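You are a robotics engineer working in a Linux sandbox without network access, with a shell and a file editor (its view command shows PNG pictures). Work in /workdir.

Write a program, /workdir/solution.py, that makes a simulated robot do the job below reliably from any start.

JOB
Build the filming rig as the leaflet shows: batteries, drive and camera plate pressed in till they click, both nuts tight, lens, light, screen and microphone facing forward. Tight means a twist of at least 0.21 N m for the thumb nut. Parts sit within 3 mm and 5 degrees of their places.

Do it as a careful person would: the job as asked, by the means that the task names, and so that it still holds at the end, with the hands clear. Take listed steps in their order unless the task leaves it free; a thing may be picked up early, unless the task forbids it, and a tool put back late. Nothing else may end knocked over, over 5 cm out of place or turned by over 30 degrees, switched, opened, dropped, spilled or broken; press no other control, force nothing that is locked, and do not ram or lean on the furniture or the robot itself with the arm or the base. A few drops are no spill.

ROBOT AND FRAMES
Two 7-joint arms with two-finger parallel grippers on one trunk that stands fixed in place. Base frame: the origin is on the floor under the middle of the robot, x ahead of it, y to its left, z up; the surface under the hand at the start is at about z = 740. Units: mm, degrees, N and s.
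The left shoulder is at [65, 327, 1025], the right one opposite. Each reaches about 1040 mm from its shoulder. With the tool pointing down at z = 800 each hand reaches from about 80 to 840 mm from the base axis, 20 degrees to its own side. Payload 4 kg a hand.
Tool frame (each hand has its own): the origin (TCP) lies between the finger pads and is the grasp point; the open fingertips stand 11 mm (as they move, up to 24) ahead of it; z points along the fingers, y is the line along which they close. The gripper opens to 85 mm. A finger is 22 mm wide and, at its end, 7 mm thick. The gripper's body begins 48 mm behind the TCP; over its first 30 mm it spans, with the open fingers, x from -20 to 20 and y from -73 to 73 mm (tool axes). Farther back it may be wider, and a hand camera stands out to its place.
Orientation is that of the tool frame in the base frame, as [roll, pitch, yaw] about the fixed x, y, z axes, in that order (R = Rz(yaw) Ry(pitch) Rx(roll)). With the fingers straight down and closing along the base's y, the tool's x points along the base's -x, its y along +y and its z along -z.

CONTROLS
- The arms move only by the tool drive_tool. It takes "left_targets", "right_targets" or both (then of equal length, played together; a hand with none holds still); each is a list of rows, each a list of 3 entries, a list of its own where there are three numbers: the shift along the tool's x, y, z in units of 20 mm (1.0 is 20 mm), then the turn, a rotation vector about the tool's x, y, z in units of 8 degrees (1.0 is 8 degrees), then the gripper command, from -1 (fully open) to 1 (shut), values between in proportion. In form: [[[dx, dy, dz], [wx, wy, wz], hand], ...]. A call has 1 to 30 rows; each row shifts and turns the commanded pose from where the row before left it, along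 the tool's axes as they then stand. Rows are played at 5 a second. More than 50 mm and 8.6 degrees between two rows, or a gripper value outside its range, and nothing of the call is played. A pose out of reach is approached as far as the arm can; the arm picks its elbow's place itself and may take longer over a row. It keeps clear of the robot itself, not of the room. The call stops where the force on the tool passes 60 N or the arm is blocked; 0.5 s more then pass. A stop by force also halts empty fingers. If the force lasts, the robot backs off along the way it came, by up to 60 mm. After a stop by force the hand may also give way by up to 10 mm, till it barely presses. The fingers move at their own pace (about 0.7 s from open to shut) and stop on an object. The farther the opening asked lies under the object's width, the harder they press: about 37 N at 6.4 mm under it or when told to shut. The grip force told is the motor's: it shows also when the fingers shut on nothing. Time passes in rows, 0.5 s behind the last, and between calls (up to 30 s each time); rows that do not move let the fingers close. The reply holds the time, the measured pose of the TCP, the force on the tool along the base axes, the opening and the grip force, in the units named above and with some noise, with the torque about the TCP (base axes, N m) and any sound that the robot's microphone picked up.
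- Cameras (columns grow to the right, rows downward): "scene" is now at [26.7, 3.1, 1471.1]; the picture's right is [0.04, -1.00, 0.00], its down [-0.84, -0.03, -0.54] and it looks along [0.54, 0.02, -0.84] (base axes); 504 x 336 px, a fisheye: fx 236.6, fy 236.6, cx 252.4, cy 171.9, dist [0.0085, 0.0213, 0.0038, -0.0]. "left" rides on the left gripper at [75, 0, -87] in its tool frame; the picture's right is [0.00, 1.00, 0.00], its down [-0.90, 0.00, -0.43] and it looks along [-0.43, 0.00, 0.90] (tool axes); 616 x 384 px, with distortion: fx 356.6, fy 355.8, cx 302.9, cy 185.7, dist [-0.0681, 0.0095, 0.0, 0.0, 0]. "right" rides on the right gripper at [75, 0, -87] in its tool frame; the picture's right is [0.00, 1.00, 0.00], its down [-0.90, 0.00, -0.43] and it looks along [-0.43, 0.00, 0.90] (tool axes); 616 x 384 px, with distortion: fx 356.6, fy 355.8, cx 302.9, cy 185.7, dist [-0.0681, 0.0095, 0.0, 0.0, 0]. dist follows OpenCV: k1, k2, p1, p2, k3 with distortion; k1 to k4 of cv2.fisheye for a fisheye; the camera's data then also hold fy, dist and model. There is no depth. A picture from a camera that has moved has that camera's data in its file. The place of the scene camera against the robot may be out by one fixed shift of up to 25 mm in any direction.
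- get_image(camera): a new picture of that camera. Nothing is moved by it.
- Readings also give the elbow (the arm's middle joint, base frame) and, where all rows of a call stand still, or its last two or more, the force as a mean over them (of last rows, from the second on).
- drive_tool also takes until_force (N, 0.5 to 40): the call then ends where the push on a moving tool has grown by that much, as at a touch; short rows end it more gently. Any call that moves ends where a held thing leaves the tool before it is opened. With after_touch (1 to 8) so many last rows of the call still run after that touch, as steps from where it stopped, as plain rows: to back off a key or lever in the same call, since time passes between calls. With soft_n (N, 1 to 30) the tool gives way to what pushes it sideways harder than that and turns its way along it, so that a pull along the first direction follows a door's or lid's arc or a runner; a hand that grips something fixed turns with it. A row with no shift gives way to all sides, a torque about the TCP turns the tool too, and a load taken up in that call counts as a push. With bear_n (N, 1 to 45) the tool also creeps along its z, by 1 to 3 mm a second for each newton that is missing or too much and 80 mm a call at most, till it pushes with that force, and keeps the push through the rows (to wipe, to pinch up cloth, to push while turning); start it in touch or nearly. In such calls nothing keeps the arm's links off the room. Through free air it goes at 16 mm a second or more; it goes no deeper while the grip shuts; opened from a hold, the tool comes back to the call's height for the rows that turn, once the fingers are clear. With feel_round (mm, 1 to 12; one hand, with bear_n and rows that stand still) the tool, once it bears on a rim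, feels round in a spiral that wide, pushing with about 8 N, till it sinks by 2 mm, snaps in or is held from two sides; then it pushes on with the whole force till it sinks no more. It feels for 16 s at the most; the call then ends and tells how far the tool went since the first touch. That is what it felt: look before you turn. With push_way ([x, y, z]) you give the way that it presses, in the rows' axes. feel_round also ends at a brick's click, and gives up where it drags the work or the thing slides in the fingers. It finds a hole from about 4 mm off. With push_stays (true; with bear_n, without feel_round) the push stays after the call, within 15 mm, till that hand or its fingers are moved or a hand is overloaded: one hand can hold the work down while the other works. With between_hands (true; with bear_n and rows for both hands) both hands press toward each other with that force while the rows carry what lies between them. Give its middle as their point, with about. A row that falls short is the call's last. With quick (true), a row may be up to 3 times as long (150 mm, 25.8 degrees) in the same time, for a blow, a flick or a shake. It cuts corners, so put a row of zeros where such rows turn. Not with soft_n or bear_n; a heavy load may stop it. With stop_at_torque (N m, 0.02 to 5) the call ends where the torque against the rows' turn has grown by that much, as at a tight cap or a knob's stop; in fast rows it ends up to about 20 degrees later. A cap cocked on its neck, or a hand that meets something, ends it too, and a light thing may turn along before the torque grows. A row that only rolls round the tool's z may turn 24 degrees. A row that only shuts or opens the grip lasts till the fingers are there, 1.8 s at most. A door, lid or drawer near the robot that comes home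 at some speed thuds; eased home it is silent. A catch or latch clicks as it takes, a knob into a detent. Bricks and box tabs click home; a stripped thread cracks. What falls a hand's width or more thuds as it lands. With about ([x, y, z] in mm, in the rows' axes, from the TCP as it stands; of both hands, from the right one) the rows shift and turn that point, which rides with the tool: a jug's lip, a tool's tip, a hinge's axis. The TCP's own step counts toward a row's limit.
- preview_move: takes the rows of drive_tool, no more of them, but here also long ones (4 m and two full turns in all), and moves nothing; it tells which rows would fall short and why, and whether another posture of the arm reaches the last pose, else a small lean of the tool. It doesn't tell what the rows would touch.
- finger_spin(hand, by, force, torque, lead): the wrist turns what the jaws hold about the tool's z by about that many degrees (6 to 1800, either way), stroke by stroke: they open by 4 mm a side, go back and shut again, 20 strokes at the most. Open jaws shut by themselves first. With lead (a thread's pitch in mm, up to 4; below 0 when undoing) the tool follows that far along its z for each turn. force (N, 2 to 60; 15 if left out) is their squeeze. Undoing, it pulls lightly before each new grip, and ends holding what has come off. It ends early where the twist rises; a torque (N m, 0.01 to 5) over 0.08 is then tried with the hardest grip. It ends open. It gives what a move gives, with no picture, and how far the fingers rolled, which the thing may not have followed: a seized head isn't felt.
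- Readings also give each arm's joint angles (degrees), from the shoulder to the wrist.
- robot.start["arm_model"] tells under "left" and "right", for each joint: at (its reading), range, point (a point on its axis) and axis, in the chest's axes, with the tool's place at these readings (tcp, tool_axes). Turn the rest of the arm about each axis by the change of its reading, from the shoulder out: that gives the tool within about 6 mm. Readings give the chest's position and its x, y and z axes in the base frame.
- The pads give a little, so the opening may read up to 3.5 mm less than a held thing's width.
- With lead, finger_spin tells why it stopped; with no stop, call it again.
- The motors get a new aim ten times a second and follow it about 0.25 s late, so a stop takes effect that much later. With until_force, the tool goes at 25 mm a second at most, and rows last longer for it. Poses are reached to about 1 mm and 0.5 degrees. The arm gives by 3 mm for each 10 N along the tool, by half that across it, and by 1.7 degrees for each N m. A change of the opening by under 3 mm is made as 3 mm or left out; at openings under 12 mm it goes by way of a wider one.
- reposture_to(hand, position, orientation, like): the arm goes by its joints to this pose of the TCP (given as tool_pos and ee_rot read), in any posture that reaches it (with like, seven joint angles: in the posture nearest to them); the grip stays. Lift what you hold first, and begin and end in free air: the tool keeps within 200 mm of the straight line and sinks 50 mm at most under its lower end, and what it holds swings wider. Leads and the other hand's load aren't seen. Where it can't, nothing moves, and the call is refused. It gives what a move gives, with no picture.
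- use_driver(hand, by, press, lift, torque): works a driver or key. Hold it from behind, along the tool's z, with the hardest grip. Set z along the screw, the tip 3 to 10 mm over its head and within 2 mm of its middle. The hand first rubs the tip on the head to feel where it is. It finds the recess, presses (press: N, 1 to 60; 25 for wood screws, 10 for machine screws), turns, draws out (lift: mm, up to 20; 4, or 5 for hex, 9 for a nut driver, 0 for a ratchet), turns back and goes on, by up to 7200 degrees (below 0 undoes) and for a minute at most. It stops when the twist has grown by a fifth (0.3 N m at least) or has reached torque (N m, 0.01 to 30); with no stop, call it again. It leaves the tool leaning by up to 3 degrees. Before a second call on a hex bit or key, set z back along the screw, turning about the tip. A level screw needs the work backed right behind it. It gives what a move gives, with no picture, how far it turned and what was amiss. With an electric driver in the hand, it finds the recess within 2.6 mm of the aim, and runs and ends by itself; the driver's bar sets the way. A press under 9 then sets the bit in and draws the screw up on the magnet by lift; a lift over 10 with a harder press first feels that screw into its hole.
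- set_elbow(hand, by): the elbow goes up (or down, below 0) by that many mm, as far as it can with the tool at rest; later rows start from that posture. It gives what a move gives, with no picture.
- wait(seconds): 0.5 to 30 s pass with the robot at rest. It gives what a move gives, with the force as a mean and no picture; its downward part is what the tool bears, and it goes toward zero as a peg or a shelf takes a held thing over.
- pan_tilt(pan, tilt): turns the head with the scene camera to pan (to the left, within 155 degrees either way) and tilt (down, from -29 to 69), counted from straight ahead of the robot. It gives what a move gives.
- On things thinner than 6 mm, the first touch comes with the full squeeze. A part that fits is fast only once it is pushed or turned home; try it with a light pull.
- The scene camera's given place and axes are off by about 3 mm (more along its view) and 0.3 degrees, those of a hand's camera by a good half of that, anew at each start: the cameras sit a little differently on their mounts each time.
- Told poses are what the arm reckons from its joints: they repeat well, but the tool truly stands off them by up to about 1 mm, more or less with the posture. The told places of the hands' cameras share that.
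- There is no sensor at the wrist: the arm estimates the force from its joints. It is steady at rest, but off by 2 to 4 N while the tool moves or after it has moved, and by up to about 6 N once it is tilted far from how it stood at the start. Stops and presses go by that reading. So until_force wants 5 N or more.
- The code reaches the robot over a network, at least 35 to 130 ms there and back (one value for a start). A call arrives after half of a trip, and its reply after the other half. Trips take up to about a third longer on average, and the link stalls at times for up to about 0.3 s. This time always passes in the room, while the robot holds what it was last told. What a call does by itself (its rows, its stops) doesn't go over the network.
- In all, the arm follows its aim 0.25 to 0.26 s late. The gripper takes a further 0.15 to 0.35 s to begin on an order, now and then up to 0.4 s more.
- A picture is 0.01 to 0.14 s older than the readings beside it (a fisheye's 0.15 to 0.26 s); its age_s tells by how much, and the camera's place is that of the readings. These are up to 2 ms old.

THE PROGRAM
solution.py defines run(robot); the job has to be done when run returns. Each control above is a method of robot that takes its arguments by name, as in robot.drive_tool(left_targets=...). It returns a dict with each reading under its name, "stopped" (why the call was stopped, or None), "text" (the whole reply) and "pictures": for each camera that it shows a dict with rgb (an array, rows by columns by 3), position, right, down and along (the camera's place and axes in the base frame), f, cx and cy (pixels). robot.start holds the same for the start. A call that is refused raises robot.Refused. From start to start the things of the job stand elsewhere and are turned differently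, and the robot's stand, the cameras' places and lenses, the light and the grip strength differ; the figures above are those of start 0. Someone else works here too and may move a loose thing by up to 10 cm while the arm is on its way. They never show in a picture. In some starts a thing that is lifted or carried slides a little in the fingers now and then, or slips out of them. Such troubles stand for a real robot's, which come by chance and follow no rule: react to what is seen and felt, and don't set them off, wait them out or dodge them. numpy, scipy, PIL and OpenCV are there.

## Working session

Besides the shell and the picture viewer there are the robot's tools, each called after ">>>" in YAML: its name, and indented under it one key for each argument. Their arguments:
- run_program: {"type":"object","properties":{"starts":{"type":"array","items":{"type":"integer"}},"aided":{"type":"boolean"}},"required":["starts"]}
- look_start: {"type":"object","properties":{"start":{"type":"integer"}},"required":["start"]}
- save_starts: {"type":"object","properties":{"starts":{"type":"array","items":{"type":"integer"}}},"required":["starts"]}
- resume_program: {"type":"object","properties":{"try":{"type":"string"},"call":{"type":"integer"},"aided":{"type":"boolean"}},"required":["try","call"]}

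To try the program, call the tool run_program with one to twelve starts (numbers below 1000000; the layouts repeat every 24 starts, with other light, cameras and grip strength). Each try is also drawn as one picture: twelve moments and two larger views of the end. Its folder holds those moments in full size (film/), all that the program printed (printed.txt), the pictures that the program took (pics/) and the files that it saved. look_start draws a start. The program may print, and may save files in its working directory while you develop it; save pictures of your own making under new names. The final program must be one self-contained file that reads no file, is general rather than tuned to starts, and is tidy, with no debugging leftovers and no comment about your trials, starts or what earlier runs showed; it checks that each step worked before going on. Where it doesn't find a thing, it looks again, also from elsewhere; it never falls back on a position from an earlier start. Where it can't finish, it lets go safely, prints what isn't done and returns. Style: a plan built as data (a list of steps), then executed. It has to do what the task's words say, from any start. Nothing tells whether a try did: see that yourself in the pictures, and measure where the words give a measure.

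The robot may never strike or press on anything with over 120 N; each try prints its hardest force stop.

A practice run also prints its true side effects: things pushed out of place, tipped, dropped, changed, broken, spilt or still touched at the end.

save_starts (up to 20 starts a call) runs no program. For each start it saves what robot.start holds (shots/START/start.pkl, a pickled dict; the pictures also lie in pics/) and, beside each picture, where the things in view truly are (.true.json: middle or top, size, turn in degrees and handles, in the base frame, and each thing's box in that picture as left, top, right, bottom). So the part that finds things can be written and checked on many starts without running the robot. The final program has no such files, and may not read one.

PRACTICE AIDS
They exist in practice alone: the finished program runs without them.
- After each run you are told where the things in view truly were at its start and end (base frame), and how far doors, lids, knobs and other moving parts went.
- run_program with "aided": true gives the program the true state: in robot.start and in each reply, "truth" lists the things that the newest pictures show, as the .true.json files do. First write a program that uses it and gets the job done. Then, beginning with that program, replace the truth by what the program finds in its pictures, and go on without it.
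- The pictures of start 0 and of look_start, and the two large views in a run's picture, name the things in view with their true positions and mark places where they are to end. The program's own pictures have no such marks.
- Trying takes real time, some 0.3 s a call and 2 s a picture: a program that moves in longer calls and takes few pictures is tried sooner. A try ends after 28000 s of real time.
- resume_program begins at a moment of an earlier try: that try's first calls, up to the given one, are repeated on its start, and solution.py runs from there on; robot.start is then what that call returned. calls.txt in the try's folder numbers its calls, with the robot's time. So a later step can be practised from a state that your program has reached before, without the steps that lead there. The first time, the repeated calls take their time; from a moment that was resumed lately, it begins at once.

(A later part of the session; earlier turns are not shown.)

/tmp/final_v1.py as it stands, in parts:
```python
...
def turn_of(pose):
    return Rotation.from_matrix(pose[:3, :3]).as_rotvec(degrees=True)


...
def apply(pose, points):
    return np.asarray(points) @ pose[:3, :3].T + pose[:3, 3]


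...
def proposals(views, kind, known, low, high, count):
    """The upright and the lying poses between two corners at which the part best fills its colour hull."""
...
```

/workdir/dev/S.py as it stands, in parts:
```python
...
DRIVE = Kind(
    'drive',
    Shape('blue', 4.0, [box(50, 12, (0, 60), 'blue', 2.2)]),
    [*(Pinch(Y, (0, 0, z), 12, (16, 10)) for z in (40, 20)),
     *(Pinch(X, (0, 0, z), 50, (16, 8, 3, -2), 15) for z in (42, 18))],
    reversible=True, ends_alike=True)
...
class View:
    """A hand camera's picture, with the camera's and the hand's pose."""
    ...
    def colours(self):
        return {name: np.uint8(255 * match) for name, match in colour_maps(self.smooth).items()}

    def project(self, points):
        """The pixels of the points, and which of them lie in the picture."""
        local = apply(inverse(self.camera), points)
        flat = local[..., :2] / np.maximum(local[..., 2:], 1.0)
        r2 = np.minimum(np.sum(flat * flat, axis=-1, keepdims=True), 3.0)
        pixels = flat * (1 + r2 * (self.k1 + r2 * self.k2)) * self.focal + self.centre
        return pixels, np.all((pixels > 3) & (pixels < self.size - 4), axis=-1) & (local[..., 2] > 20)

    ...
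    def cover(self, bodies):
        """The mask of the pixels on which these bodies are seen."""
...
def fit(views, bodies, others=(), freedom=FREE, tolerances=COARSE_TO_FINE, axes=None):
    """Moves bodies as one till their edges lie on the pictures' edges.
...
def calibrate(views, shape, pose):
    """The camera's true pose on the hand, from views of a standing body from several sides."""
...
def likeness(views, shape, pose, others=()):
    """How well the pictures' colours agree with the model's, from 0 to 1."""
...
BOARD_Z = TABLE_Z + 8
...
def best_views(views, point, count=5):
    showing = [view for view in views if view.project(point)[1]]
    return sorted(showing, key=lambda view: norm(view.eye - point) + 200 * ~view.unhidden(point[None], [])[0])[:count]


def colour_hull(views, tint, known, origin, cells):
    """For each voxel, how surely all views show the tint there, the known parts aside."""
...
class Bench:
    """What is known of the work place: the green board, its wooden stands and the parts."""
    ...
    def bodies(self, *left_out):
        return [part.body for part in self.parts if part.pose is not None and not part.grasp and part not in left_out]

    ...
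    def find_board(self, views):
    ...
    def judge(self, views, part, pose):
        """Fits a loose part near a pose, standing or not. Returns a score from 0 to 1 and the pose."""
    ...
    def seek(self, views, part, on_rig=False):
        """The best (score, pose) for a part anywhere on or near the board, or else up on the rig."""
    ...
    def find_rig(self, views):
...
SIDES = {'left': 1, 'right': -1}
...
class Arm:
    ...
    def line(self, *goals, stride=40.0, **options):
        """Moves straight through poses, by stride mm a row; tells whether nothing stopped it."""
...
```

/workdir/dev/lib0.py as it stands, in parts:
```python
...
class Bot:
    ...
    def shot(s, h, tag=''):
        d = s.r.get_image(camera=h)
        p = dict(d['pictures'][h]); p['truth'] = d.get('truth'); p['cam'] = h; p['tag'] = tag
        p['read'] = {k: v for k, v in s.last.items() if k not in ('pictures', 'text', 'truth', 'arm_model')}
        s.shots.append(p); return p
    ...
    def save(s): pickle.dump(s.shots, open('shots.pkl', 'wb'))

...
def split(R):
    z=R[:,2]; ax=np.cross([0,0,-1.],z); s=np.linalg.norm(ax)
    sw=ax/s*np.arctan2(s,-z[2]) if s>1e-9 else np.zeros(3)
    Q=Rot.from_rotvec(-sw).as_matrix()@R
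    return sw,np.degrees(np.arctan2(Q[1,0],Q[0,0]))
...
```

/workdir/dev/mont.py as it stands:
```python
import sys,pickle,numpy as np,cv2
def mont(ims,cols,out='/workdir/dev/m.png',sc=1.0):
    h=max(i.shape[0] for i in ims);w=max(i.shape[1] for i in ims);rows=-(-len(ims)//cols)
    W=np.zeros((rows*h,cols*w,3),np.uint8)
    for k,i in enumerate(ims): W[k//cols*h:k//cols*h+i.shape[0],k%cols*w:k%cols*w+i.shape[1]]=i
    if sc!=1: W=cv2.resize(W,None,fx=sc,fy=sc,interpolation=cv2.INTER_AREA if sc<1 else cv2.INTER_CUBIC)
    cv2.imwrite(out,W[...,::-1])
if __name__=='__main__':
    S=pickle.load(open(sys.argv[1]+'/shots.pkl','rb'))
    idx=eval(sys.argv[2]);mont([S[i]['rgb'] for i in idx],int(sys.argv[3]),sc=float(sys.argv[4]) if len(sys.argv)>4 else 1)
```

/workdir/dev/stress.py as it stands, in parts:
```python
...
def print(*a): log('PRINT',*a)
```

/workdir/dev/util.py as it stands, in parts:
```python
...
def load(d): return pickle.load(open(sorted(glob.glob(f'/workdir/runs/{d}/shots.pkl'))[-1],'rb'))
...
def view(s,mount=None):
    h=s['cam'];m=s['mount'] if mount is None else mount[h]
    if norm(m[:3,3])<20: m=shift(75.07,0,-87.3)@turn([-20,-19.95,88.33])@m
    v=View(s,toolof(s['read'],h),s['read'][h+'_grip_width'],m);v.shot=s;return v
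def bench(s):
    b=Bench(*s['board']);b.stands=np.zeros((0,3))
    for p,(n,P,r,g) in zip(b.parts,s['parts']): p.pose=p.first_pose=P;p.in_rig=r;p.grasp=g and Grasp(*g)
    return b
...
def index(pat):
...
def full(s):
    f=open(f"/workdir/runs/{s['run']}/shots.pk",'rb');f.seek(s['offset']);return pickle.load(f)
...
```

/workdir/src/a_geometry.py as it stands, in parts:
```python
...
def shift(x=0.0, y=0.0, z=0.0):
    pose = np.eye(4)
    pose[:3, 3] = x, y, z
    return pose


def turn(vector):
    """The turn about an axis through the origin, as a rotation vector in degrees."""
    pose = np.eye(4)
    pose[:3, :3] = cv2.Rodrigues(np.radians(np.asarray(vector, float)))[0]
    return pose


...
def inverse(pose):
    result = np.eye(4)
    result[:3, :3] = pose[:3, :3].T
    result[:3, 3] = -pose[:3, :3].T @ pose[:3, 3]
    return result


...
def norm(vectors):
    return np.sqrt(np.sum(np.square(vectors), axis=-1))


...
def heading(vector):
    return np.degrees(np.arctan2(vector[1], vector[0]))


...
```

```bash
cd /workdir; cat src/d_sight.py; cat dev/util.py
```

```text
# ------------------------------------------------------------------------------- sight

def ramp(values, low, high):
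    return np.clip((values - low) / (high - low), 0, 1)


def colour_maps(rgb):
    """How well each pixel matches each colour, with the green board as the reference."""
    logs = np.log(rgb.astype(np.float32) + 8)
    red, blue, light = logs[..., 0] - logs[..., 1], logs[..., 2] - logs[..., 1], logs.mean(axis=2)
    board = (red + 0.7 * blue < -0.16) & (red > -0.3) & (red < -0.08) & (blue < 0.02) & (light > 4.4)
    reference = [np.median(c[board]) for c in (red, blue, light)] if board.mean() > 0.02 else (-0.17, -0.08, 5.1)
    red, blue, light = red - reference[0] - 0.19, blue - reference[1] - 0.12, light - reference[2]
    glare = ramp(rgb[..., 1], 205, 240) * ramp(rgb[..., 0], 242, 230)
    muted = ramp(red - blue, 0.24, 0.14) * ramp(blue - red, 0.42, 0.3) * ramp(red, -0.42, -0.32)
    plain = muted * np.maximum(ramp(red + blue - 0.09 * glare, -0.25, -0.17), ramp(light, -0.85, -1.15))
    green = ramp(red + blue, -0.45, -0.6) * ramp(red, -0.22, -0.32)
    warm = ramp(red - blue, 0.12, 0.24) * ramp(red, 0.55, 0.42) * ramp(blue, -0.6, -0.48)
    brown = warm * ramp(red - 0.1 * light, 0.17, 0.24)
    yellow = ramp(-blue - 1.7 * red, 0.1, 0.2) * ramp(blue, -0.2, -0.3) * ramp(red, -0.14, -0.07) * ramp(light, -0.2, 0)
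    orange = np.maximum(ramp(red - blue, 0.62, 0.85) * ramp(blue, -0.35, -0.5), yellow)
    return {'plain': plain, 'grey': plain, 'dark': plain * ramp(light, 0.15, -0.15),
            'white': muted * ramp(red, -0.16, -0.11) * ramp(light, -0.8, -0.4),
            'green': green, 'cell': np.maximum(plain, green),
            'red': ramp(red + 2 * blue, 0.05, 0.25) * ramp(red, 0.15, 0.3), 'brown': brown,
            'gloss': np.maximum(brown, ramp(red + blue, -0.08, -0.02) * ramp(red - blue, 0.04, 0.12)),
            'orange': orange, 'wood': warm * ramp(light, -0.8, -0.5),
            'blue': ramp(blue - red, 0.35, 0.55) * ramp(blue, 0.08, 0.2),
            'board': ramp(np.hypot(red + 0.19, blue + 0.12), 0.1, 0.06) * ramp(light, -1.1, -0.8)}


class View:
    """A hand camera's picture, with the camera's and the hand's pose."""

    def __init__(self, picture, tool, opening, mount):
        self.camera = tool @ mount
        self.focal = np.array([picture['f'], picture.get('fy', picture['f'])])
        self.centre = np.array([picture['cx'], picture['cy']])
        self.k1, self.k2 = picture.get('dist', (0, 0))[:2]
        self.rgb = np.asarray(picture['rgb'], np.uint8)
        self.size = np.array(self.rgb.shape[1::-1])
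        self.smooth = cv2.GaussianBlur(self.rgb.astype(np.float32), (0, 0), 0.7)
        self.tool, self.blockers = tool, [(hand_shape(round(opening), True), tool)]

    @property
    def eye(self):
        return self.camera[:3, 3]

    @cached_property
    def colours(self):
        return {name: np.uint8(255 * match) for name, match in colour_maps(self.smooth).items()}

    def project(self, points):
        """The pixels of the points, and which of them lie in the picture."""
        local = apply(inverse(self.camera), points)
        flat = local[..., :2] / np.maximum(local[..., 2:], 1.0)
        r2 = np.minimum(np.sum(flat * flat, axis=-1, keepdims=True), 3.0)
        pixels = flat * (1 + r2 * (self.k1 + r2 * self.k2)) * self.focal + self.centre
        return pixels, np.all((pixels > 3) & (pixels < self.size - 4), axis=-1) & (local[..., 2] > 20)

    def unhidden(self, points, others):
        """Which points neither the hand nor the other bodies cover. A body is a (shape, pose) pair."""
        clear = np.ones(len(points), bool)
        rays = unit(points - self.eye)
        for shape, pose in [*self.blockers, *others]:
            to_middle = apply(pose, shape.middle) - self.eye
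            near = clear & (to_middle @ to_middle - (rays @ to_middle) ** 2 < shape.radius ** 2)
            if near.any():
                back = inverse(pose)
                clear[near] = ~shape.hides(apply(back, points[near]), apply(back, self.eye))
        return clear

    def cover(self, bodies):
        """The mask of the pixels on which these bodies are seen."""
        mask = np.zeros(self.rgb.shape[:2], np.uint8)
        for shape, pose in bodies:
            for corners in shape.hulls:
                pixels, inside = self.project(apply(pose, corners))
                if inside.any() or self.project(apply(pose, corners.mean(axis=0)))[1]:
                    cv2.fillConvexPoly(mask, cv2.convexHull(np.int32(np.clip(pixels.round(), -3000, 3000))), 1)
        return cv2.dilate(mask, np.ones((5, 5))) > 0

    def layers(self, image, origin, cells, step):
        """Yields the image as it falls on each level of a grid, indexed by x and y."""
        lens = np.array([[self.focal[0], 0, self.centre[0]], [0, self.focal[1], self.centre[1]], [0, 0, 1]])
        straight = cv2.undistort(cv2.blur(image, (3, 3)), lens, np.array([self.k1, self.k2, 0, 0]))
        back, flags = inverse(self.camera), cv2.INTER_LINEAR | cv2.WARP_INVERSE_MAP
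        for level in range(cells[2]):
            corner = apply(back, origin + Z * level * step)
            plane = lens @ np.column_stack([back[:3, 1] * step, back[:3, 0] * step, corner])
            yield cv2.warpPerspective(straight, plane, (cells[1], cells[0]), flags=flags)

    def edges_near(self, pixels, normals, reach, tint):
        """Along each normal: where the colour changes fastest, how fast, and how much the tint fades there."""
        steps = np.arange(-np.ceil(reach) - 2, np.ceil(reach) + 2.1, 0.5)
        lines = np.float32(pixels[:, None] + steps[:, None] * normals[:, None])
        aside = np.float32(normals[:, None, ::-1] * [1.2, -1.2])
        profile = sum(cv2.remap(self.smooth, lines + k * aside, None, cv2.INTER_CUBIC, borderMode=cv2.BORDER_REPLICATE)
                      for k in (-1, 0, 1)) / 3
        tinted = cv2.remap(self.colours[tint], lines, None, cv2.INTER_LINEAR, borderMode=cv2.BORDER_REPLICATE) / 255
        slope = norm(profile[:, 4:-2] - profile[:, 2:-4])
        before, here, after = slope[:, :-2], slope[:, 1:-1], slope[:, 2:]
        peak = (here > before) & (here >= after) & (here > 2.5)
        fine = 0.25 * (after - before) / np.maximum(2 * here - before - after, 1e-6)
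        return steps[4:-4] + peak * fine, peak * here, np.maximum(tinted[:, :-8] - tinted[:, 8:], 0)


class Tracing:
    """A model's outline in one view, with the picture's edges that lie near it."""

    def __init__(self, view, shape, pose, others, reach):
        points, along, outward, rim, index = shape.outline(apply(inverse(pose), view.eye))
        world = apply(pose, points)
        pixels, keep = view.project(world)
        keep[keep] = view.unhidden(world[keep], others)
        slopes = (view.project(world[:, None] + 0.1 * np.eye(3))[0] - pixels[:, None]) * 10
        tangents, outward = (np.einsum('nji,nj->ni', slopes, v @ pose[:3, :3].T) for v in (along, outward))
        scale = view.focal[0] / norm(world - view.eye)
        length = np.minimum(norm(tangents) / scale, 1)
        normals = unit(tangents[:, ::-1] * [1, -1])
        normals[np.sum(normals * outward, axis=1) < 0] *= -1
        keep &= length > 0.15
        self.view, self.world, self.rim, self.index = view, world[keep], rim[keep], index[keep]
        self.scale, self.weight = scale[keep], length[keep] * np.where(self.rim, 1.0, 0.5)
        self.slope = np.einsum('ni,nji->nj', normals[keep], slopes[keep])
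        if keep.any():
            reach = max(3, reach * self.scale.max())
            self.offsets, strengths, fade = view.edges_near(pixels[keep], normals[keep], reach, shape.tint)
            outermost = (fade + 0.1) / (fade.max(axis=1, keepdims=True) + 0.1)
            self.strengths = strengths * np.where(self.rim[:, None], outermost, 1 - 0.5 * fade) ** 2

    def match(self, move, tolerance):
        """For each outline point after a small move: pixels to the likeliest edge, and trust in it."""
        gaps = self.offsets - np.sum((apply(move, self.world) - self.world) * self.slope, axis=1)[:, None]
        sigma = np.maximum(tolerance * self.scale, 0.7)[:, None]
        nearness = np.exp(-0.5 * (gaps / sigma) ** 2)
        best = np.arange(len(gaps)), np.argmax(np.sqrt(self.strengths) * nearness, axis=1)
        return gaps[best], nearness[best] * self.strengths[best] / (self.strengths[best] + 8.0)


def trace(views, bodies, others, reach):
    tracings = (Tracing(view, *body, [*others, *bodies[:k], *bodies[k + 1:]], reach)
                for view in views for k, body in enumerate(bodies))
    return [t for t in tracings if len(t.world) > 3]


def as_seen(view, shape, pose):
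    """A copy of a shape with its edges just where a view shows them, less those that it fails to show."""
    seen, kept = copy.copy(shape), np.ones(len(shape.edges[0]), bool)
    points = shape.edges[0].copy()
    for tracing in trace([view], [(shape, pose)], (), 3):
        gaps, trust = tracing.match(np.eye(4), 1.2)
        points[tracing.index] += (gaps / norm(tracing.slope) ** 2)[:, None] * tracing.slope @ pose[:3, :3]
        kept[tracing.index] = trust > 0.3
    seen.edges = [column[kept] for column in (points, *shape.edges[1:])]
    return seen


def nudge(step, pivot):
    return shift(*(pivot + step[:3])) @ turn(step[3:]) @ shift(*-pivot)


def leverage(slope, arms):
    """Pixels per mm of shift and per degree of turn."""
    return np.hstack([slope, np.radians(np.cross(arms, slope))])


# How far a fit may stray from its first guess, along and about three axes.
FREE = (30, 30, 30, 30, 30, 30)
UPRIGHT = (30, 30, 30, 0.001, 0.001, 30)
STANDING = (30, 30, 0.3, 0.001, 0.001, 30)
LEVEL = (30, 30, 0.001, 0.001, 0.001, 30)
HELD_FIRM = (0.7, 0.4, 0.7, 0.4, 0.7, 0.4)
HELD_SLIDING = (30, 0.4, 30, 0.4, 30, 0.4)
SETTLED = (1.5, 1.5, 1.0, 1.0, 1.0, 2.0)

# How far an edge may be off, round by round.
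COARSE_TO_FINE, FINE, SHARP = (4, 2, 1, 0.5), (2, 1, 0.5), (2.5, 1.2, 0.6, 0.3)


def fit(views, bodies, others=(), freedom=FREE, tolerances=COARSE_TO_FINE, axes=None):
    """Moves bodies as one till their edges lie on the pictures' edges.

    Returns that move and the share of their outline that the pictures bear out.
    """
    if axes is None:
        axes = shift(*apply(bodies[0][1], bodies[0][0].middle))
    pivot, to_world = axes[:3, 3], np.kron(np.eye(2), axes[:3, :3])
    stiffness = to_world @ np.diag(1 / np.square(np.array(freedom, float))) @ to_world.T
    whole, strayed, support = np.eye(4), np.zeros(6), 0.0
    for tolerance in tolerances:
        tracings = trace(views, [(shape, whole @ pose) for shape, pose in bodies], others, 2.5 * tolerance)
        if not tracings:
            return whole, 0.0
        weight = np.concatenate([t.weight for t in tracings])
        rows = np.vstack([leverage(t.slope, t.world - pivot) for t in tracings])
        move = np.eye(4)
        for _ in range(4):
            gaps, trust = np.hstack([t.match(move, tolerance) for t in tracings])
            weighted = rows.T * (weight * trust / (1 + tolerance) ** 2)
            step = np.linalg.solve(weighted @ rows + stiffness + 0.02 * np.eye(6),
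                                   weighted @ gaps - stiffness @ strayed)
            move, strayed = nudge(step, pivot) @ move, strayed + step
        whole, support = move @ whole, weight @ trust / weight.sum()
    return whole, support


def calibrate(views, shape, pose):
    """The camera's true pose on the hand, from views of a standing body from several sides."""
    mount, strayed = inverse(views[0].tool) @ views[0].camera, np.zeros(12)
    stiffness = np.diag(1 / np.square([30, 30, 0.01, 0.01, 0.01, 30, 1.0, 1.0, 1.0, 0.2, 0.2, 0.2]))
    for tolerance in (4, 3, 2, 1.5, 1, 0.7, 0.5, 0.3, 0.3):
        pivot, matrix, pull = apply(pose, shape.middle), stiffness.copy(), -stiffness @ strayed
        for t in trace(views, [(shape, pose)], (), 2.5 * tolerance):
            axes = t.view.camera[:3, :3]
            rows = np.hstack([leverage(t.slope, t.world - pivot),
                              -leverage(t.slope @ axes, (t.world - t.view.eye) @ axes)])
            gaps, trust = t.match(np.eye(4), tolerance)
            matrix += rows.T * (trust * t.weight) @ rows
            pull += rows.T @ (trust * t.weight * gaps)
        step = np.linalg.solve(matrix, pull)
        pose, mount = nudge(step[:6], pivot) @ pose, mount @ shift(*step[6:9]) @ turn(step[9:])
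        strayed += step
        for view in views:
            view.camera = view.tool @ mount
    return mount


def skin_pixels(view, shape, pose, others):
    """Which skin points a view shows, their (rows, columns), and how squarely each faces the camera."""
    world = apply(pose, shape.skin + 0.4 * shape.skin_normals)
    pixels, seen = view.project(world)
    squareness = np.sum(unit(view.eye - world) @ pose[:3, :3] * shape.skin_normals, axis=1)
    seen &= squareness > 0.2
    seen[seen] = view.unhidden(world[seen], [(shape, pose), *others])
    return seen, pixels[seen, ::-1].round().astype(int).T, squareness[seen]


def likeness(views, shape, pose, others=()):
    """How well the pictures' colours agree with the model's, from 0 to 1."""
    matches = {}
    for view in views:
        seen, pixels, _ = skin_pixels(view, shape, pose, others)
        for colour in set(shape.skin_colours[seen]) - {'metal', 'panel'}:
            rows, columns = pixels[:, shape.skin_colours[seen] == colour]
            matches.setdefault(colour, []).extend(view.colours[colour][rows, columns] / 255)
    if not matches:
        return 0.0
    return np.average([np.mean(m) for m in matches.values()], weights=[min(len(m), 12) for m in matches.values()])


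def panel_vote(view, kind, pose, others):
    """Positive if a view shows a part's screen or lamp where this pose has it, negative if it shows none there."""
    shape = kind.shape
    seen, (rows, columns), squareness = skin_pixels(view, shape, pose, others)
    light = np.log(view.smooth[rows, columns, 0] + 8)
    body, panel = (shape.skin_colours[seen] == colour for colour in (shape.solids[0].colour, 'panel'))
    body &= (shape.skin_normals[seen] + Y) @ pose[2, :3] < 0.5
    if min(panel.sum(), body.sum()) < 4:
        return 0.0
    contrast = np.percentile((light[panel] - np.median(light[body])) / kind.panel, 65)
    return np.sum(squareness[panel] ** 2) * np.clip(contrast - 0.5, -0.5, 0.5)


def scored(views, shape, pose, others, **options):
    """Fits one body. Returns how well its edges and colours agree with the pictures, and its pose."""
    move, support = fit(views, [(shape, pose)], others, **options)
    return support * likeness(views, shape, move @ pose, others), move @ pose


def highest(results):
    return max(results, key=lambda result: result[0], default=(0.0, None))
import sys,pickle,glob,time
sys.path.insert(0,'/workdir/dev')
from S import *
from mont import mont
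np.set_printoptions(precision=2,suppress=True,linewidth=170)
def toolof(r,h):
    T=shift(*r[h+'_tool_pos']);T[:3,:3]=Rotation.from_euler('xyz',r[h+'_ee_rot'],degrees=True).as_matrix();return T
def mkview(s,mount=None):
    h=s['cam'];v=View(s,toolof(s['read'],h),s['read'][h+'_grip_width'],mount[h] if mount else np.eye(4));v.shot=s;return v
def load(d): return pickle.load(open(sorted(glob.glob(f'/workdir/runs/{d}/shots.pkl'))[-1],'rb'))
def ortho(v,pose,xr,yr,z,res):
    gx,gy=np.meshgrid(np.arange(*xr,res),np.arange(yr[1],yr[0],-res))
    px,_=v.project(apply(pose,np.dstack([gx,gy,gx*0+z])))
    return cv2.remap(v.rgb,px.astype(np.float32),None,cv2.INTER_CUBIC)
def draw(v,items,size=400,crop=True,gam=0.8,others=(),sc=1):
    P=[]
    for sh,po in items:
        t=Tracing(v,sh,po,others,1);P.append(v.project(t.world)[0])
    A=np.vstack(P) if P else np.zeros((0,2))
    if crop and len(A):
        c=(A.max(0)+A.min(0))/2;r=(A.max(0)-A.min(0)).max()/2+10;k=size/2/r;o=size/2-k*c;dim=(size,size)
    elif crop: k=size/616;o=np.zeros(2);dim=(size,size)
    else: k=sc;o=np.zeros(2);dim=(int(616*sc),int(384*sc))
    im=cv2.warpAffine(v.rgb,np.array([[k,0,o[0]],[0,k,o[1]]],float),dim,flags=cv2.INTER_CUBIC)
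    im=(255*(im/255.)**gam).astype(np.uint8)
    for p in A*k+o: cv2.circle(im,(int(p[0]*16),int(p[1]*16)),14,(255,0,255) if not crop else (255,255,0),-1,cv2.LINE_AA,4)
    return im
KN={'rig base':BASE,'rig battery':BATTERY,'video drive':DRIVE,'camera plate':PLATE,'video camera':CAMERA,'wooden grip':GRIP,'top bar':BAR,'thumb nut':NUT,'video light':LIGHT,'sound receiver':RECEIVER,'microphone cradle':CRADLE,'warm filter':FILTER,'microphone':MICROPHONE}
def truepose(t): return shift(*t['centre'])@turn(Z*t['yaw'])@shift(*-KN[t['name']].shape.middle)
def loadk(d):
    f=open(sorted(glob.glob(f'/workdir/runs/{d}/shots.pk'))[-1],'rb');L=[]
    while 1:
        try: L.append(pickle.load(f))
        except EOFError: return L
def view(s,mount=None):
    h=s['cam'];m=s['mount'] if mount is None else mount[h]
    if norm(m[:3,3])<20: m=shift(75.07,0,-87.3)@turn([-20,-19.95,88.33])@m
    v=View(s,toolof(s['read'],h),s['read'][h+'_grip_width'],m);v.shot=s;return v
def bench(s):
    b=Bench(*s['board']);b.stands=np.zeros((0,3))
    for p,(n,P,r,g) in zip(b.parts,s['parts']): p.pose=p.first_pose=P;p.in_rig=r;p.grasp=g and Grasp(*g)
    return b
def resurvey(S):
    V=[view(s) for s in S if 'survey' in s['where']][:20];b=Bench();b.find_board(V);b.find_rig(V)
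    for h in SIDES: calibrate([v for v in V if v.shot['cam']==h],*b.base.body)
    b.move_rig(b.fit_rig(best_views(V,b.base.pose[:3,3],6))[1]);b.take_stock(V);return b,V
def lean(T): return None if T is None else round(angle_between(T[:3,2],-Z))
def dry(b):
    B=Builder.__new__(Builder);B.bench=b;got=[];B.take=got.append
    for st in PLAN:
        for k in range(4):
            t0=time.time()
            try: so=B.fetch(st,STOPOVER_COST*(1+3*k))
            except Setback as e: print('FAIL',e);return
            t=got[-1];r=Planner(b,t.part).reach(t.hand,so or B.target(st),t.grasp);P=r.tool@inverse(t.grasp.tool)
            if so or t.cost>75 or t.grasp.cost>20: print('  ',st.kind.name,t.hand[0],'cost',round(t.cost),'w',t.grasp.width,'g',t.grasp.cost,'pick',lean(t.pick.tool),round(t.pick.cost),'place',lean(r.tool),round(r.cost),('STOP',P[:3,3].round(),round(st.kind.tilt(P))) if so else round(B.height_over_seat(st,P)),f'{time.time()-t0:.0f}s')
            t.part.pose=P
            if not so: t.part.pose=B.seat(st);t.part.in_rig=True;break
def loadb(k):
    P,bo,h,st=pickle.load(open(f'/tmp/b{k}.pkl','rb'));b=Bench(bo,h);b.stands=st
    for p,q in zip(b.parts,P): p.pose=p.first_pose=q
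    return b
def at(S,n): return min(S,key=lambda s:abs(s['n']-n))
def held(s):
    b=bench(s);p=[p for p in b.parts if p.grasp][0];return b,p
def part(b,K): return [p for p in b.parts if p.kind is K and not p.in_rig][0]
def good(s,tol=3.5):
    "bench of a shot, and the parts whose believed pose agrees with the truth"
    b=bench(s);G=[];tool=toolof(s['read'],s['cam'])
    for p in b.parts:
        if p.pose is None: continue
        if p.grasp: p.pose=tool@inverse(p.grasp.tool)
        m=apply(p.pose,p.kind.shape.middle)
        if any(KN.get(t['name']) is p.kind and norm(m-t['centre'])<tol for t in s['truth'] or []): G.append(p)
    return b,G
def index(pat):
    "light index of all shots (no pixels); full(s) loads the picture"
    import os
    for d in sorted(glob.glob('/workdir/runs/'+pat)):
        if not os.path.exists(d+'/shots.pk'): continue
        if not os.path.exists(d+'/index.pk'):
            f=open(d+'/shots.pk','rb');L=[]
            while 1:
                o=f.tell()
                try: s=pickle.load(f)
                except EOFError: break
                del s['rgb'];s.update(run=d.split('/')[-1],offset=o);L.append(s)
            pickle.dump(L,open(d+'/index.pk','wb'))
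        yield from pickle.load(open(d+'/index.pk','rb'))
def full(s):
    f=open(f"/workdir/runs/{s['run']}/shots.pk",'rb');f.seek(s['offset']);return pickle.load(f)
def crop(s,p,r,size=240):
    v=view(s);px,ok=v.project(p)
    if not ok: return None
    k=size/2/(r*356/norm(v.eye-p));return cv2.warpAffine(v.rgb,np.array([[k,0,size/2-k*px[0]],[0,k,size/2-k*px[1]]]),(size,size),flags=cv2.INTER_CUBIC)
```

```bash
cd /workdir; ls runs/022_start120/pics | head -60 | tr '\n' ' '; ls runs/022_start120/pics | wc -l; cat runs/022_start120/printed.txt | head -30; f=$(ls runs/022_start120/pics/*left*.json | sed -n 3p); cat $f
```

```text
000_left.json 000_left.png 000_right.json 000_right.png 000_scene.json 000_scene.png 007_left.json 007_left.png 009_right.json 009_right.png 013_left.json 013_left.png 016_left.json 016_left.png 020_left.json 020_left.png 023_left.json 023_left.png 027_left.json 027_left.png 030_left.json 030_left.png 036_right.json 036_right.png 039_right.json 039_right.png 043_right.json 043_right.png 046_right.json 046_right.png 050_right.json 050_right.png 053_right.json 053_right.png 057_right.json 057_right.png 061_right.json 061_right.png 065_right.json 065_right.png 072_left.json 072_left.png 076_left.json 076_left.png 080_left.json 080_left.png 088_left.json 088_left.png 092_left.json 092_left.png 098_left.json 098_left.png 1003_left.json 1003_left.png 1008_left.json 1008_left.png 1013_left.json 1013_left.png 1016_left.json 1016_left.png 520
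press in the drive: no drive is in sight
press in the drive: no drive is in sight
press in the drive: no drive is in sight
press in the drive: no drive is in sight
press in the drive: no drive is in sight
press in the drive: no drive is in sight
press in the drive: no drive is in sight
slide the right grip on: the wooden grip is not where it was
The rig is built.
{"position": [353.4, 761.6, 1206.1], "right": [0.002, -1.0, -0.0002], "down": [-1.0, -0.002, 0.0054], "along": [-0.0054, 0.0001, -1.0], "f": 356.6, "cx": 302.9, "cy": 185.7, "fy": 355.8, "dist": [-0.0681, 0.0095, 0.0, 0.0, 0], "model": "radial", "age_s": 0.037}
```

```bash
cd /workdir/dev; cat >> util.py <<'EOF'
def pics(run,a,b):
    "views from a clean run's pics folder (calls a..b)"
    import json;V=[];M=shift(75.07,0,-87.3)@turn([-20,-19.95,88.33])
    for f in sorted(glob.glob(f'/workdir/runs/{run}/pics/*t.json'),key=lambda f:int(f.split('/')[-1].split('_')[0])):
        n,h=f.split('/')[-1][:-5].split('_')
        if a<=int(n)<=b:
            p=json.load(open(f));p['rgb']=cv2.imread(f[:-4]+'png')[...,::-1].copy();C=shift(*p['position']);C[:3,:3]=Rotation.from_matrix(np.array([p['right'],p['down'],p['along']]).T).as_matrix()
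            v=View(p,C@inverse(M),85,M);v.shot={'cam':h,'n':int(n)};V.append(v)
    return V
def cropv(v,p,r,size=200):
    px,ok=v.project(np.array(p,float))
    if not ok: return None
    k=size/2/(r*356/norm(v.eye-p));return cv2.warpAffine(v.rgb,np.array([[k,0,size/2-k*px[0]],[0,k,size/2-k*px[1]]]),(size,size),flags=cv2.INTER_CUBIC)
EOF
cat > t.py <<'EOF'
from util import *
V=pics('022_start120',7,80);print(len(V))
b=Bench();b.find_board(V);b.find_rig(V)
for h in SIDES: calibrate([v for v in V if v.shot['cam']==h],*b.base.body)
p=b.parts[1];P=shift(590,-54,748)@turn(1*Z)
print(b.seek(V,p)[0]);
for yaw in (1,91):
    P=shift(590,-54,748)@turn(yaw*Z);s,Q=b.judge(V,p,P);print(yaw,s,Q[:3,3])
    W=best_views(V,P[:3,3]+30*Z);print(fit(W,[(DRIVE.shape,P)])[1],likeness(W,DRIVE.shape,Q))
c=np.array([590,-54,778.])
W=best_views(V,c,10)
for v in W:
    x,y=v.project(c+15*Z)[0].round().astype(int);print(v.shot,v.smooth[y,x],v.colours['blue'][y,x])
mont([cropv(v,c,60) for v in W],5)
EOF
python3 t.py
```

```text
20
0.4747698834599191
1 0.47182891962913354 [589.76 -54.11 748.18]
0.5488982174786433 0.7632841656299981
91 0.09746583546822955 [589.89 -57.46 747.39]
0.17093346821579417 0.44188481675392666
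{'cam': 'right', 'n': 57} [163.1  180.3  203.84] 36
{'cam': 'right', 'n': 65} [157.29 180.93 222.55] 0
{'cam': 'left', 'n': 80} [ 45.86  93.82 169.82] 255
{'cam': 'left', 'n': 72} [ 79.88 121.52 197.77] 255
{'cam': 'right', 'n': 53} [104.06 157.33 236.43] 255
{'cam': 'right', 'n': 50} [ 82.87 132.19 203.43] 255
{'cam': 'right', 'n': 46} [ 53.83  98.53 168.58] 255
{'cam': 'right', 'n': 9} [35.73 60.58 99.9 ] 255
{'cam': 'left', 'n': 7} [ 52.37 104.51 188.51] 255
```

View /workdir/dev/m.png

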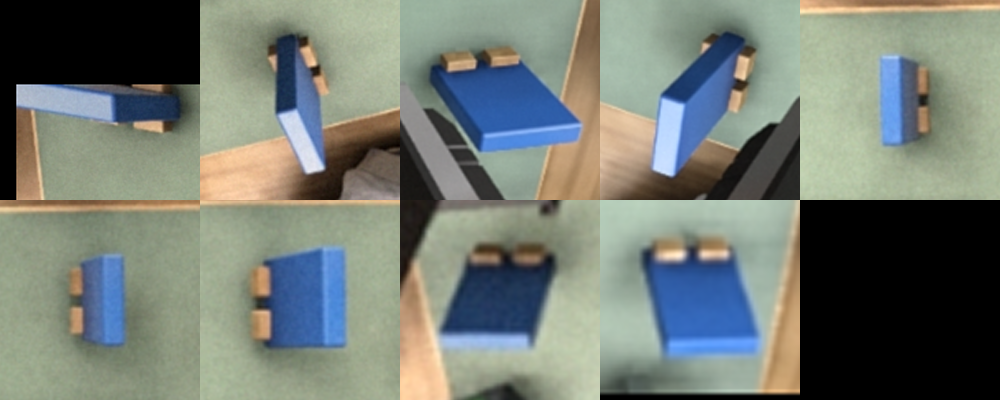

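```bash
cd /workdir/dev; sed -n 5,9p ../runs/022_start120/calls.txt | cut -c1-250; grep -n "mount" ../src/f_motion.py; grep -n "def take_stock" -A18 /tmp/final_v1.py; cat > t.py <<'EOF'
from util import *
V=pics('022_start120',7,80)
b=Bench();b.find_board(V[:14]);b.find_rig(V[:14]);print(b.board[:3,3],b.half)
for h in SIDES: print(h,calibrate([v for v in V if v.shot['cam']==h],*b.base.body)[:3,3])
p=b.parts[1];reach=b.half+110
low, high = b.board[:3, 3] - [*reach, 8], b.board[:3, 3] + [*reach, 16]
for P in proposals(V,DRIVE,[],low,high,6):
    s,Q=b.judge(V,p,P);print(apply(P,DRIVE.shape.middle),turn_of(P).round(),round(s,2),apply(Q,DRIVE.shape.middle))
EOF
python3 t.py
```

```text
5 24.0 s get_image
6 24.8 s drive_tool
7 24.9 s get_image
8 32.7 s reposture_to
9 33.5 s drive_tool
85:        self.mount = inverse(self.pose) @ placed(camera[:3, 3], turn(turn_of(camera)))
200:        return View(picture, self.pose, self.width, self.mount)
1011:    def take_stock(self, views):
1012-        """Confirms the loose parts where they were, and seeks those that are not clearly there."""
1013-        loose = {part: 0.0 for part in self.parts if not part.in_rig and not part.grasp}
1014-        for part in [part for part in loose if part.pose is not None]:
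1015-            loose[part], pose = self.judge(views, part, part.pose)
1016-            part.pose = pose if loose[part] > PLAUSIBLE else None
1017-        for part in [part for part in loose if loose[part] < CONVINCING]:
1018-            score, pose = highest([self.seek(views, part), (loose[part], part.pose)])
1019-            if score < CONVINCING and part.first_pose is not None:
1020-                aloft = self.seek(views, part, on_rig=True)
1021-                score, pose = aloft if aloft[0] > 1.4 * score else (score, pose)
1022-            if score > PLAUSIBLE:
1023-                part.pose = self.faced(views, part, pose)
1024-                part.first_pose = part.pose if part.first_pose is None else part.first_pose
1025-        self.find_stands(views)
1026-
1027-    @property
1028-    def rig(self):
1029-        return [part for part in self.parts if part.in_rig]
[470.87 317.81 748.  ] [168.87 155.6 ]
left [ 76.36   2.19 -83.44]
right [ 74.13   0.12 -86.38]
```

```bash
cd /workdir/dev; cat > t.py <<'EOF'
from util import *
seen={}
for s in index('0[12]*'):
    if s.get('board') and s['board'][0] is not None and s['n']>85: seen.setdefault(s['run'],set()).add((*s['board'][0][:2,3].round(-1),round(heading(s['board'][0][:,0])),*s['board'][1].round(-1)))
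L={}
for r,v in seen.items(): L.setdefault(int(r.split('start')[1])%24,set()).update(v)
for k in sorted(L): print(k,[tuple(int(x) for x in t) for t in L[k]][:5])
EOF
python3 t.py; cat > t2.py <<'EOF'
from util import *
ims=[]
for st in range(120,132):
    V=pics(f'022_start{st}',3,80)
    for W in (V[:2],V[:14]):
        h=colour_hull(W,'board',[],np.array([100.0, -900.0, BOARD_Z]),(250,450,1))[...,0]
        g=ndimage.binary_opening(h>.3,iterations=2)
        ims.append(cv2.resize(np.uint8(np.dstack([g*255,h*255,h*255])+0).clip(30,255),None,fx=.6,fy=.6)[:125])
mont(ims,4)
EOF
python3 t2.py
```

```text
0 [(480, 40, 1, 170, 440), (480, 30, 1, 170, 440)]
1 [(530, -90, 0, 170, 440), (530, -100, 0, 170, 440)]
2 [(620, -140, 0, 170, 440), (630, -140, 0, 170, 440)]
3 [(620, -140, 0, 170, 440), (630, -140, 0, 170, 440)]
4 [(580, -90, 0, 170, 440)]
5 [(630, -90, 0, 170, 440), (620, -90, 0, 170, 440)]
6 [(480, -40, 0, 170, 440)]
7 [(480, 10, 0, 170, 440)]
8 [(580, -40, -1, 170, 440)]
9 [(630, -90, 0, 170, 440), (620, -90, 0, 170, 440)]
10 [(430, -50, 1, 170, 440), (420, -50, 1, 170, 440)]
11 [(530, -140, -1, 170, 440), (520, -140, -1, 170, 440)]
12 [(580, -80, 0, 170, 440), (580, -80, 1, 170, 440)]
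13 [(530, 20, -1, 170, 440), (530, 20, 0, 170, 440)]
14 [(630, -90, 0, 170, 440), (620, -90, 0, 170, 440)]
15 [(630, -100, 1, 170, 440), (630, -100, 0, 170, 440), (640, -100, 0, 170, 440), (630, -70, 0, 170, 410)]
16 [(580, -90, 0, 170, 440)]
17 [(480, -40, 0, 170, 440)]
18 [(520, 70, 2, 170, 440), (520, 70, 1, 170, 440)]
19 [(630, -80, 0, 170, 440), (630, -80, 1, 170, 440), (620, -80, 0, 170, 440)]
20 [(420, -20, -1, 170, 440), (420, -30, -1, 170, 440)]
21 [(480, -120, 1, 170, 440), (480, -110, 1, 170, 440)]
22 [(530, 10, 0, 170, 440), (520, 10, 0, 170, 440)]
23 [(630, 50, 0, 170, 440), (630, 40, -1, 170, 440)]
```

View /workdir/dev/m.png

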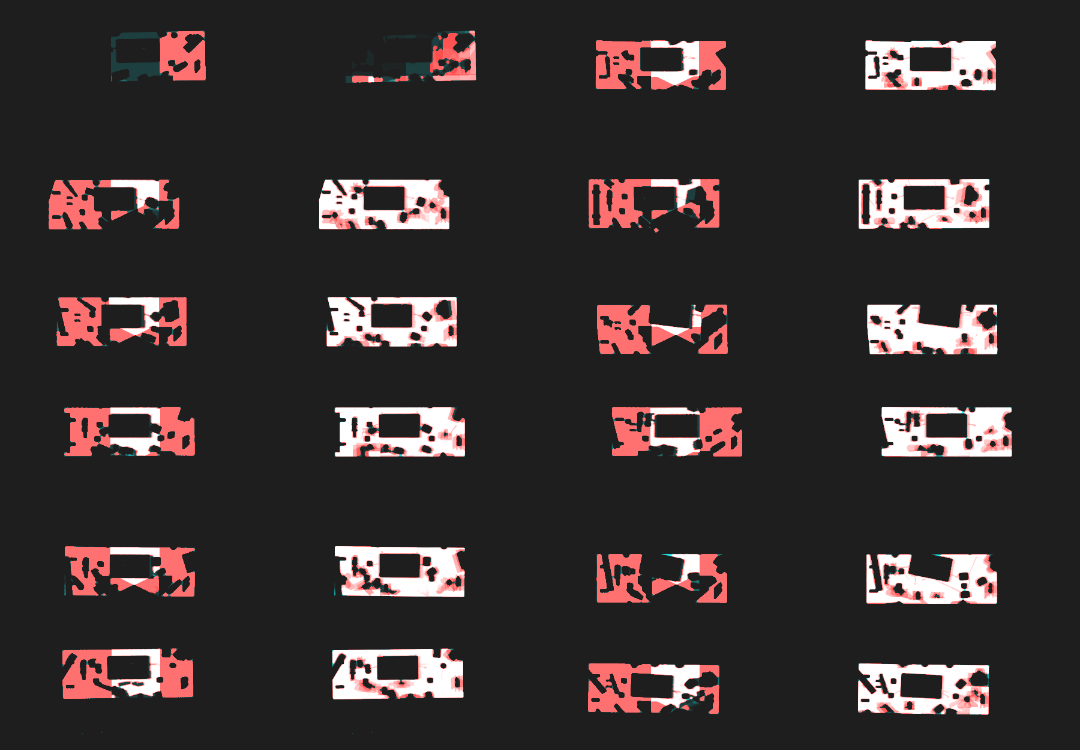

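```bash
cd /workdir/dev; cat > t.py <<'EOF'
from util import *
V=pics('022_start120',3,80);ims=[]
for v in V:
    if v.shot['n'] in (7,9,36,46,50,57):
        ims+= [cv2.resize(v.rgb,None,fx=.42,fy=.42),cv2.resize(np.dstack([v.colours['board']]*3),None,fx=.42,fy=.42)]
        l=np.log(v.smooth+8);red,blue,light=l[...,0]-l[...,1],l[...,2]-l[...,1],l.mean(2)
        m=(red + 0.7 * blue < -0.16) & (red > -0.3) & (red < -0.08) & (blue < 0.02) & (light > 4.4)
        g=np.array(list(itertools.product(range(340,620,10),range(-380,450,10),[748])));px,ok=v.project(g);x,y=px[ok].astype(int).T
        print(v.shot,m.mean().round(2),np.array([np.median(c[m]) for c in (red,blue,light)]),np.array([np.median(c[y,x]) for c in (red,blue,light)]))
mont(ims,4)
EOF
python3 t.py
```

```text
{'cam': 'left', 'n': 7} 0.13 [-0.12 -0.11  5.25] [-0.11 -0.1   5.11]
{'cam': 'right', 'n': 9} 0.0 [-0.09 -0.18  4.82] [-0.03 -0.14  4.91]
{'cam': 'right', 'n': 36} 0.02 [-0.08 -0.17  4.81] [-0.05 -0.16  5.01]
{'cam': 'right', 'n': 46} 0.02 [-0.08 -0.17  4.95] [-0.05 -0.16  5.05]
{'cam': 'right', 'n': 50} 0.02 [-0.09 -0.17  4.85] [ 0.03 -0.15  4.81]
{'cam': 'right', 'n': 57} 0.02 [-0.1 -0.2  5.1] [ 0.06 -0.12  4.68]
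```

View /workdir/dev/m.png

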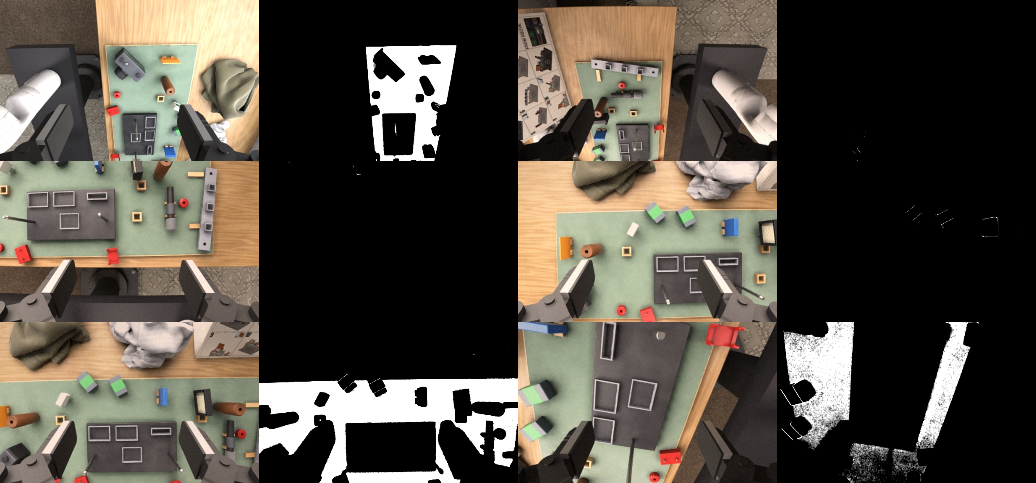

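```bash
cd /workdir/dev; cat > col2.py <<'EOF'
from util import *
rng=np.random.default_rng(0);R={};out=[]
for s in index('0[12]*'):
    if s.get('board') and s['board'][0] is not None and s['n']>85: R.setdefault((s['run'].split('start')[1],s['cam']),[]).append(s)
def stat(k,v,b):
    l=np.log(v.smooth+8);C=np.dstack([l[...,0]-l[...,1],l[...,2]-l[...,1],l.mean(2)])
    hand=v.cover(v.blockers);f=np.median(C[ndimage.binary_erosion(hand,iterations=6)],0)
    g=apply(b.board,list(itertools.product(range(-150,151,6),range(-400,401,6),[0])));px,ok=v.project(g);x,y=px[ok].astype(int).T
    free=~(hand|v.cover(b.bodies()))[y,x]
    if free.sum()>200: out.append((int(k[0]),k[1]=='left',*np.median(C[y[free],x[free]],0),*f,*np.median(C.reshape(-1,3),0)))
for k,L in R.items():
    for i in rng.choice(len(L),min(8,len(L)),replace=False): s=full(L[i]);stat(k,view(s),bench(s))
b=Bench(shift(478,35,748),np.array([170,440]));b.base.pose=None
for v in pics('022_start120',3,53): stat((120,v.shot['cam']),v,b)
np.save('/tmp/col2.npy',out)
EOF
time python3 col2.py; cat > t.py <<'EOF'
from util import *
A=np.load('/tmp/col2.npy');print(len(A))
im=np.full((500,1500,3),255,np.uint8)
for j,D in enumerate((A[:,2:4],A[:,5:7],A[:,2:4]-A[:,5:7])):
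    print(np.percentile(D,[0,1,50,99,100],axis=0).T)
    for t in np.arange(-.4,.21,.1): cv2.line(im,(int(j*500+320+t*750),0),(int(j*500+320+t*750),500),(200,)*3 if abs(t)>.01 else (0,0,0));cv2.line(im,(j*500,int(200-t*750)),(j*500+490,int(200-t*750)),(200,)*3 if abs(t)>.01 else (0,0,0))
    for a,d in zip(A,D): cv2.circle(im,(int(j*500+320+d[0]*750),int(200-d[1]*750)),2,(255,0,0) if a[0]==120 else [int(c) for c in np.random.default_rng(int(a[0]*2+a[1])).integers(0,200,3)],-1)
cv2.imwrite('m.png',im[...,::-1]);print(np.percentile(A[:,4],[0,1,50,99,100]),np.percentile(A[:,4]-A[:,7],[0,1,50,99,100]))
EOF
python3 t.py
```

```text
1101
[[-0.26 -0.24 -0.16 -0.06  0.2 ]
 [-0.16 -0.13 -0.08 -0.02  0.02]]
[[-0.14 -0.1  -0.01  0.1   0.13]
 [-0.13 -0.1   0.    0.07  0.1 ]]
[[-0.23 -0.2  -0.15 -0.11  0.18]
 [-0.12 -0.12 -0.09  0.01  0.05]]
[3.93 4.8  5.16 5.4  5.47] [0.21 0.28 0.95 1.83 1.92]
real	0m40.286s
user	0m33.419s
sys	0m5.441s
```

View /workdir/dev/m.png

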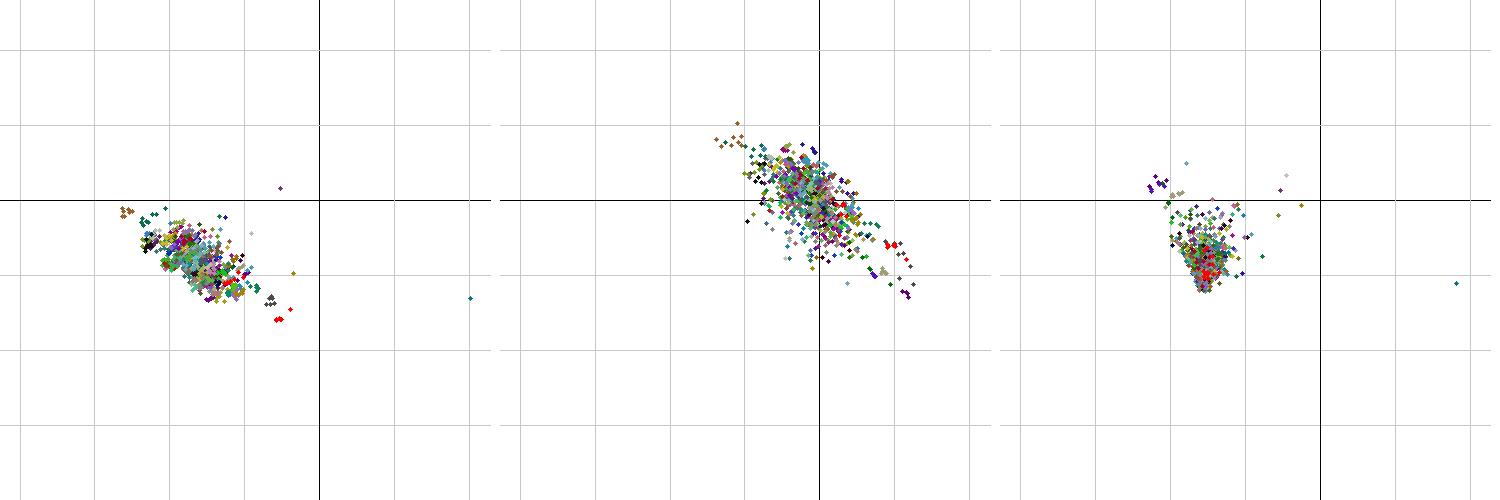

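```bash
cd /workdir/dev; cat > col3.py <<'EOF'
from util import *
rng=np.random.default_rng(1);R={};out=[];A=np.load('/tmp/col2.npy')
for s in index('0[12]*'): R.setdefault((s['run'].split('start')[1],s['cam']),[]).append(s)
def stat(k,v):
    a=A[(A[:,0]==int(k[0]))&(A[:,1]==(k[1]=='left'))]
    if not len(a): return
    t=np.median(a[:,2:4],0)
    l=np.log(v.smooth+8);red,blue,light=l[...,0]-l[...,1],l[...,2]-l[...,1],l.mean(2)
    w=np.median(red[v.cover(v.blockers[:1])])
    o=(red + 0.7 * blue < -0.16) & (red > -0.3) & (red < -0.08) & (blue < 0.02) & (light > 4.4)
    n=(red+1.4*blue<-.17)&(np.abs(red-w+.17)<.09)&(light>4.4)
    ro=[np.median(c[o]) for c in (red,blue)] if o.mean()>.02 else (-.17,-.08)
    rn=[np.median(c[n]) for c in (red,blue)] if n.mean()>.02 else (.8*w-.155,-.085-.55*w)
    out.append((int(k[0]),norm(ro-t),norm(rn-t),o.mean()<=.02,n.mean()<=.02))
for k,L in R.items():
    for i in [0,*rng.choice(len(L),min(10,len(L)),replace=False)]: stat(k,view(full(L[i])))
for v in pics('022_start120',3,53): stat((120,v.shot['cam']),v)
O=np.array(out);print(len(O));print(np.percentile(O[:,1:3],[50,90,99,99.7,100],axis=0).T*100,O[:,3:].mean(0));print(O[O[:,2]>.04])
EOF
time python3 col3.py
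```

```text
1521
[[ 0.52  1.21  3.19 12.68 14.03]
 [ 0.51  1.18  2.31  2.79  4.58]] [0.01 0.  ]
[[82.    0.04  0.05  1.    0.  ]]
real	0m35.748s
user	0m27.708s
sys	0m6.329s
```

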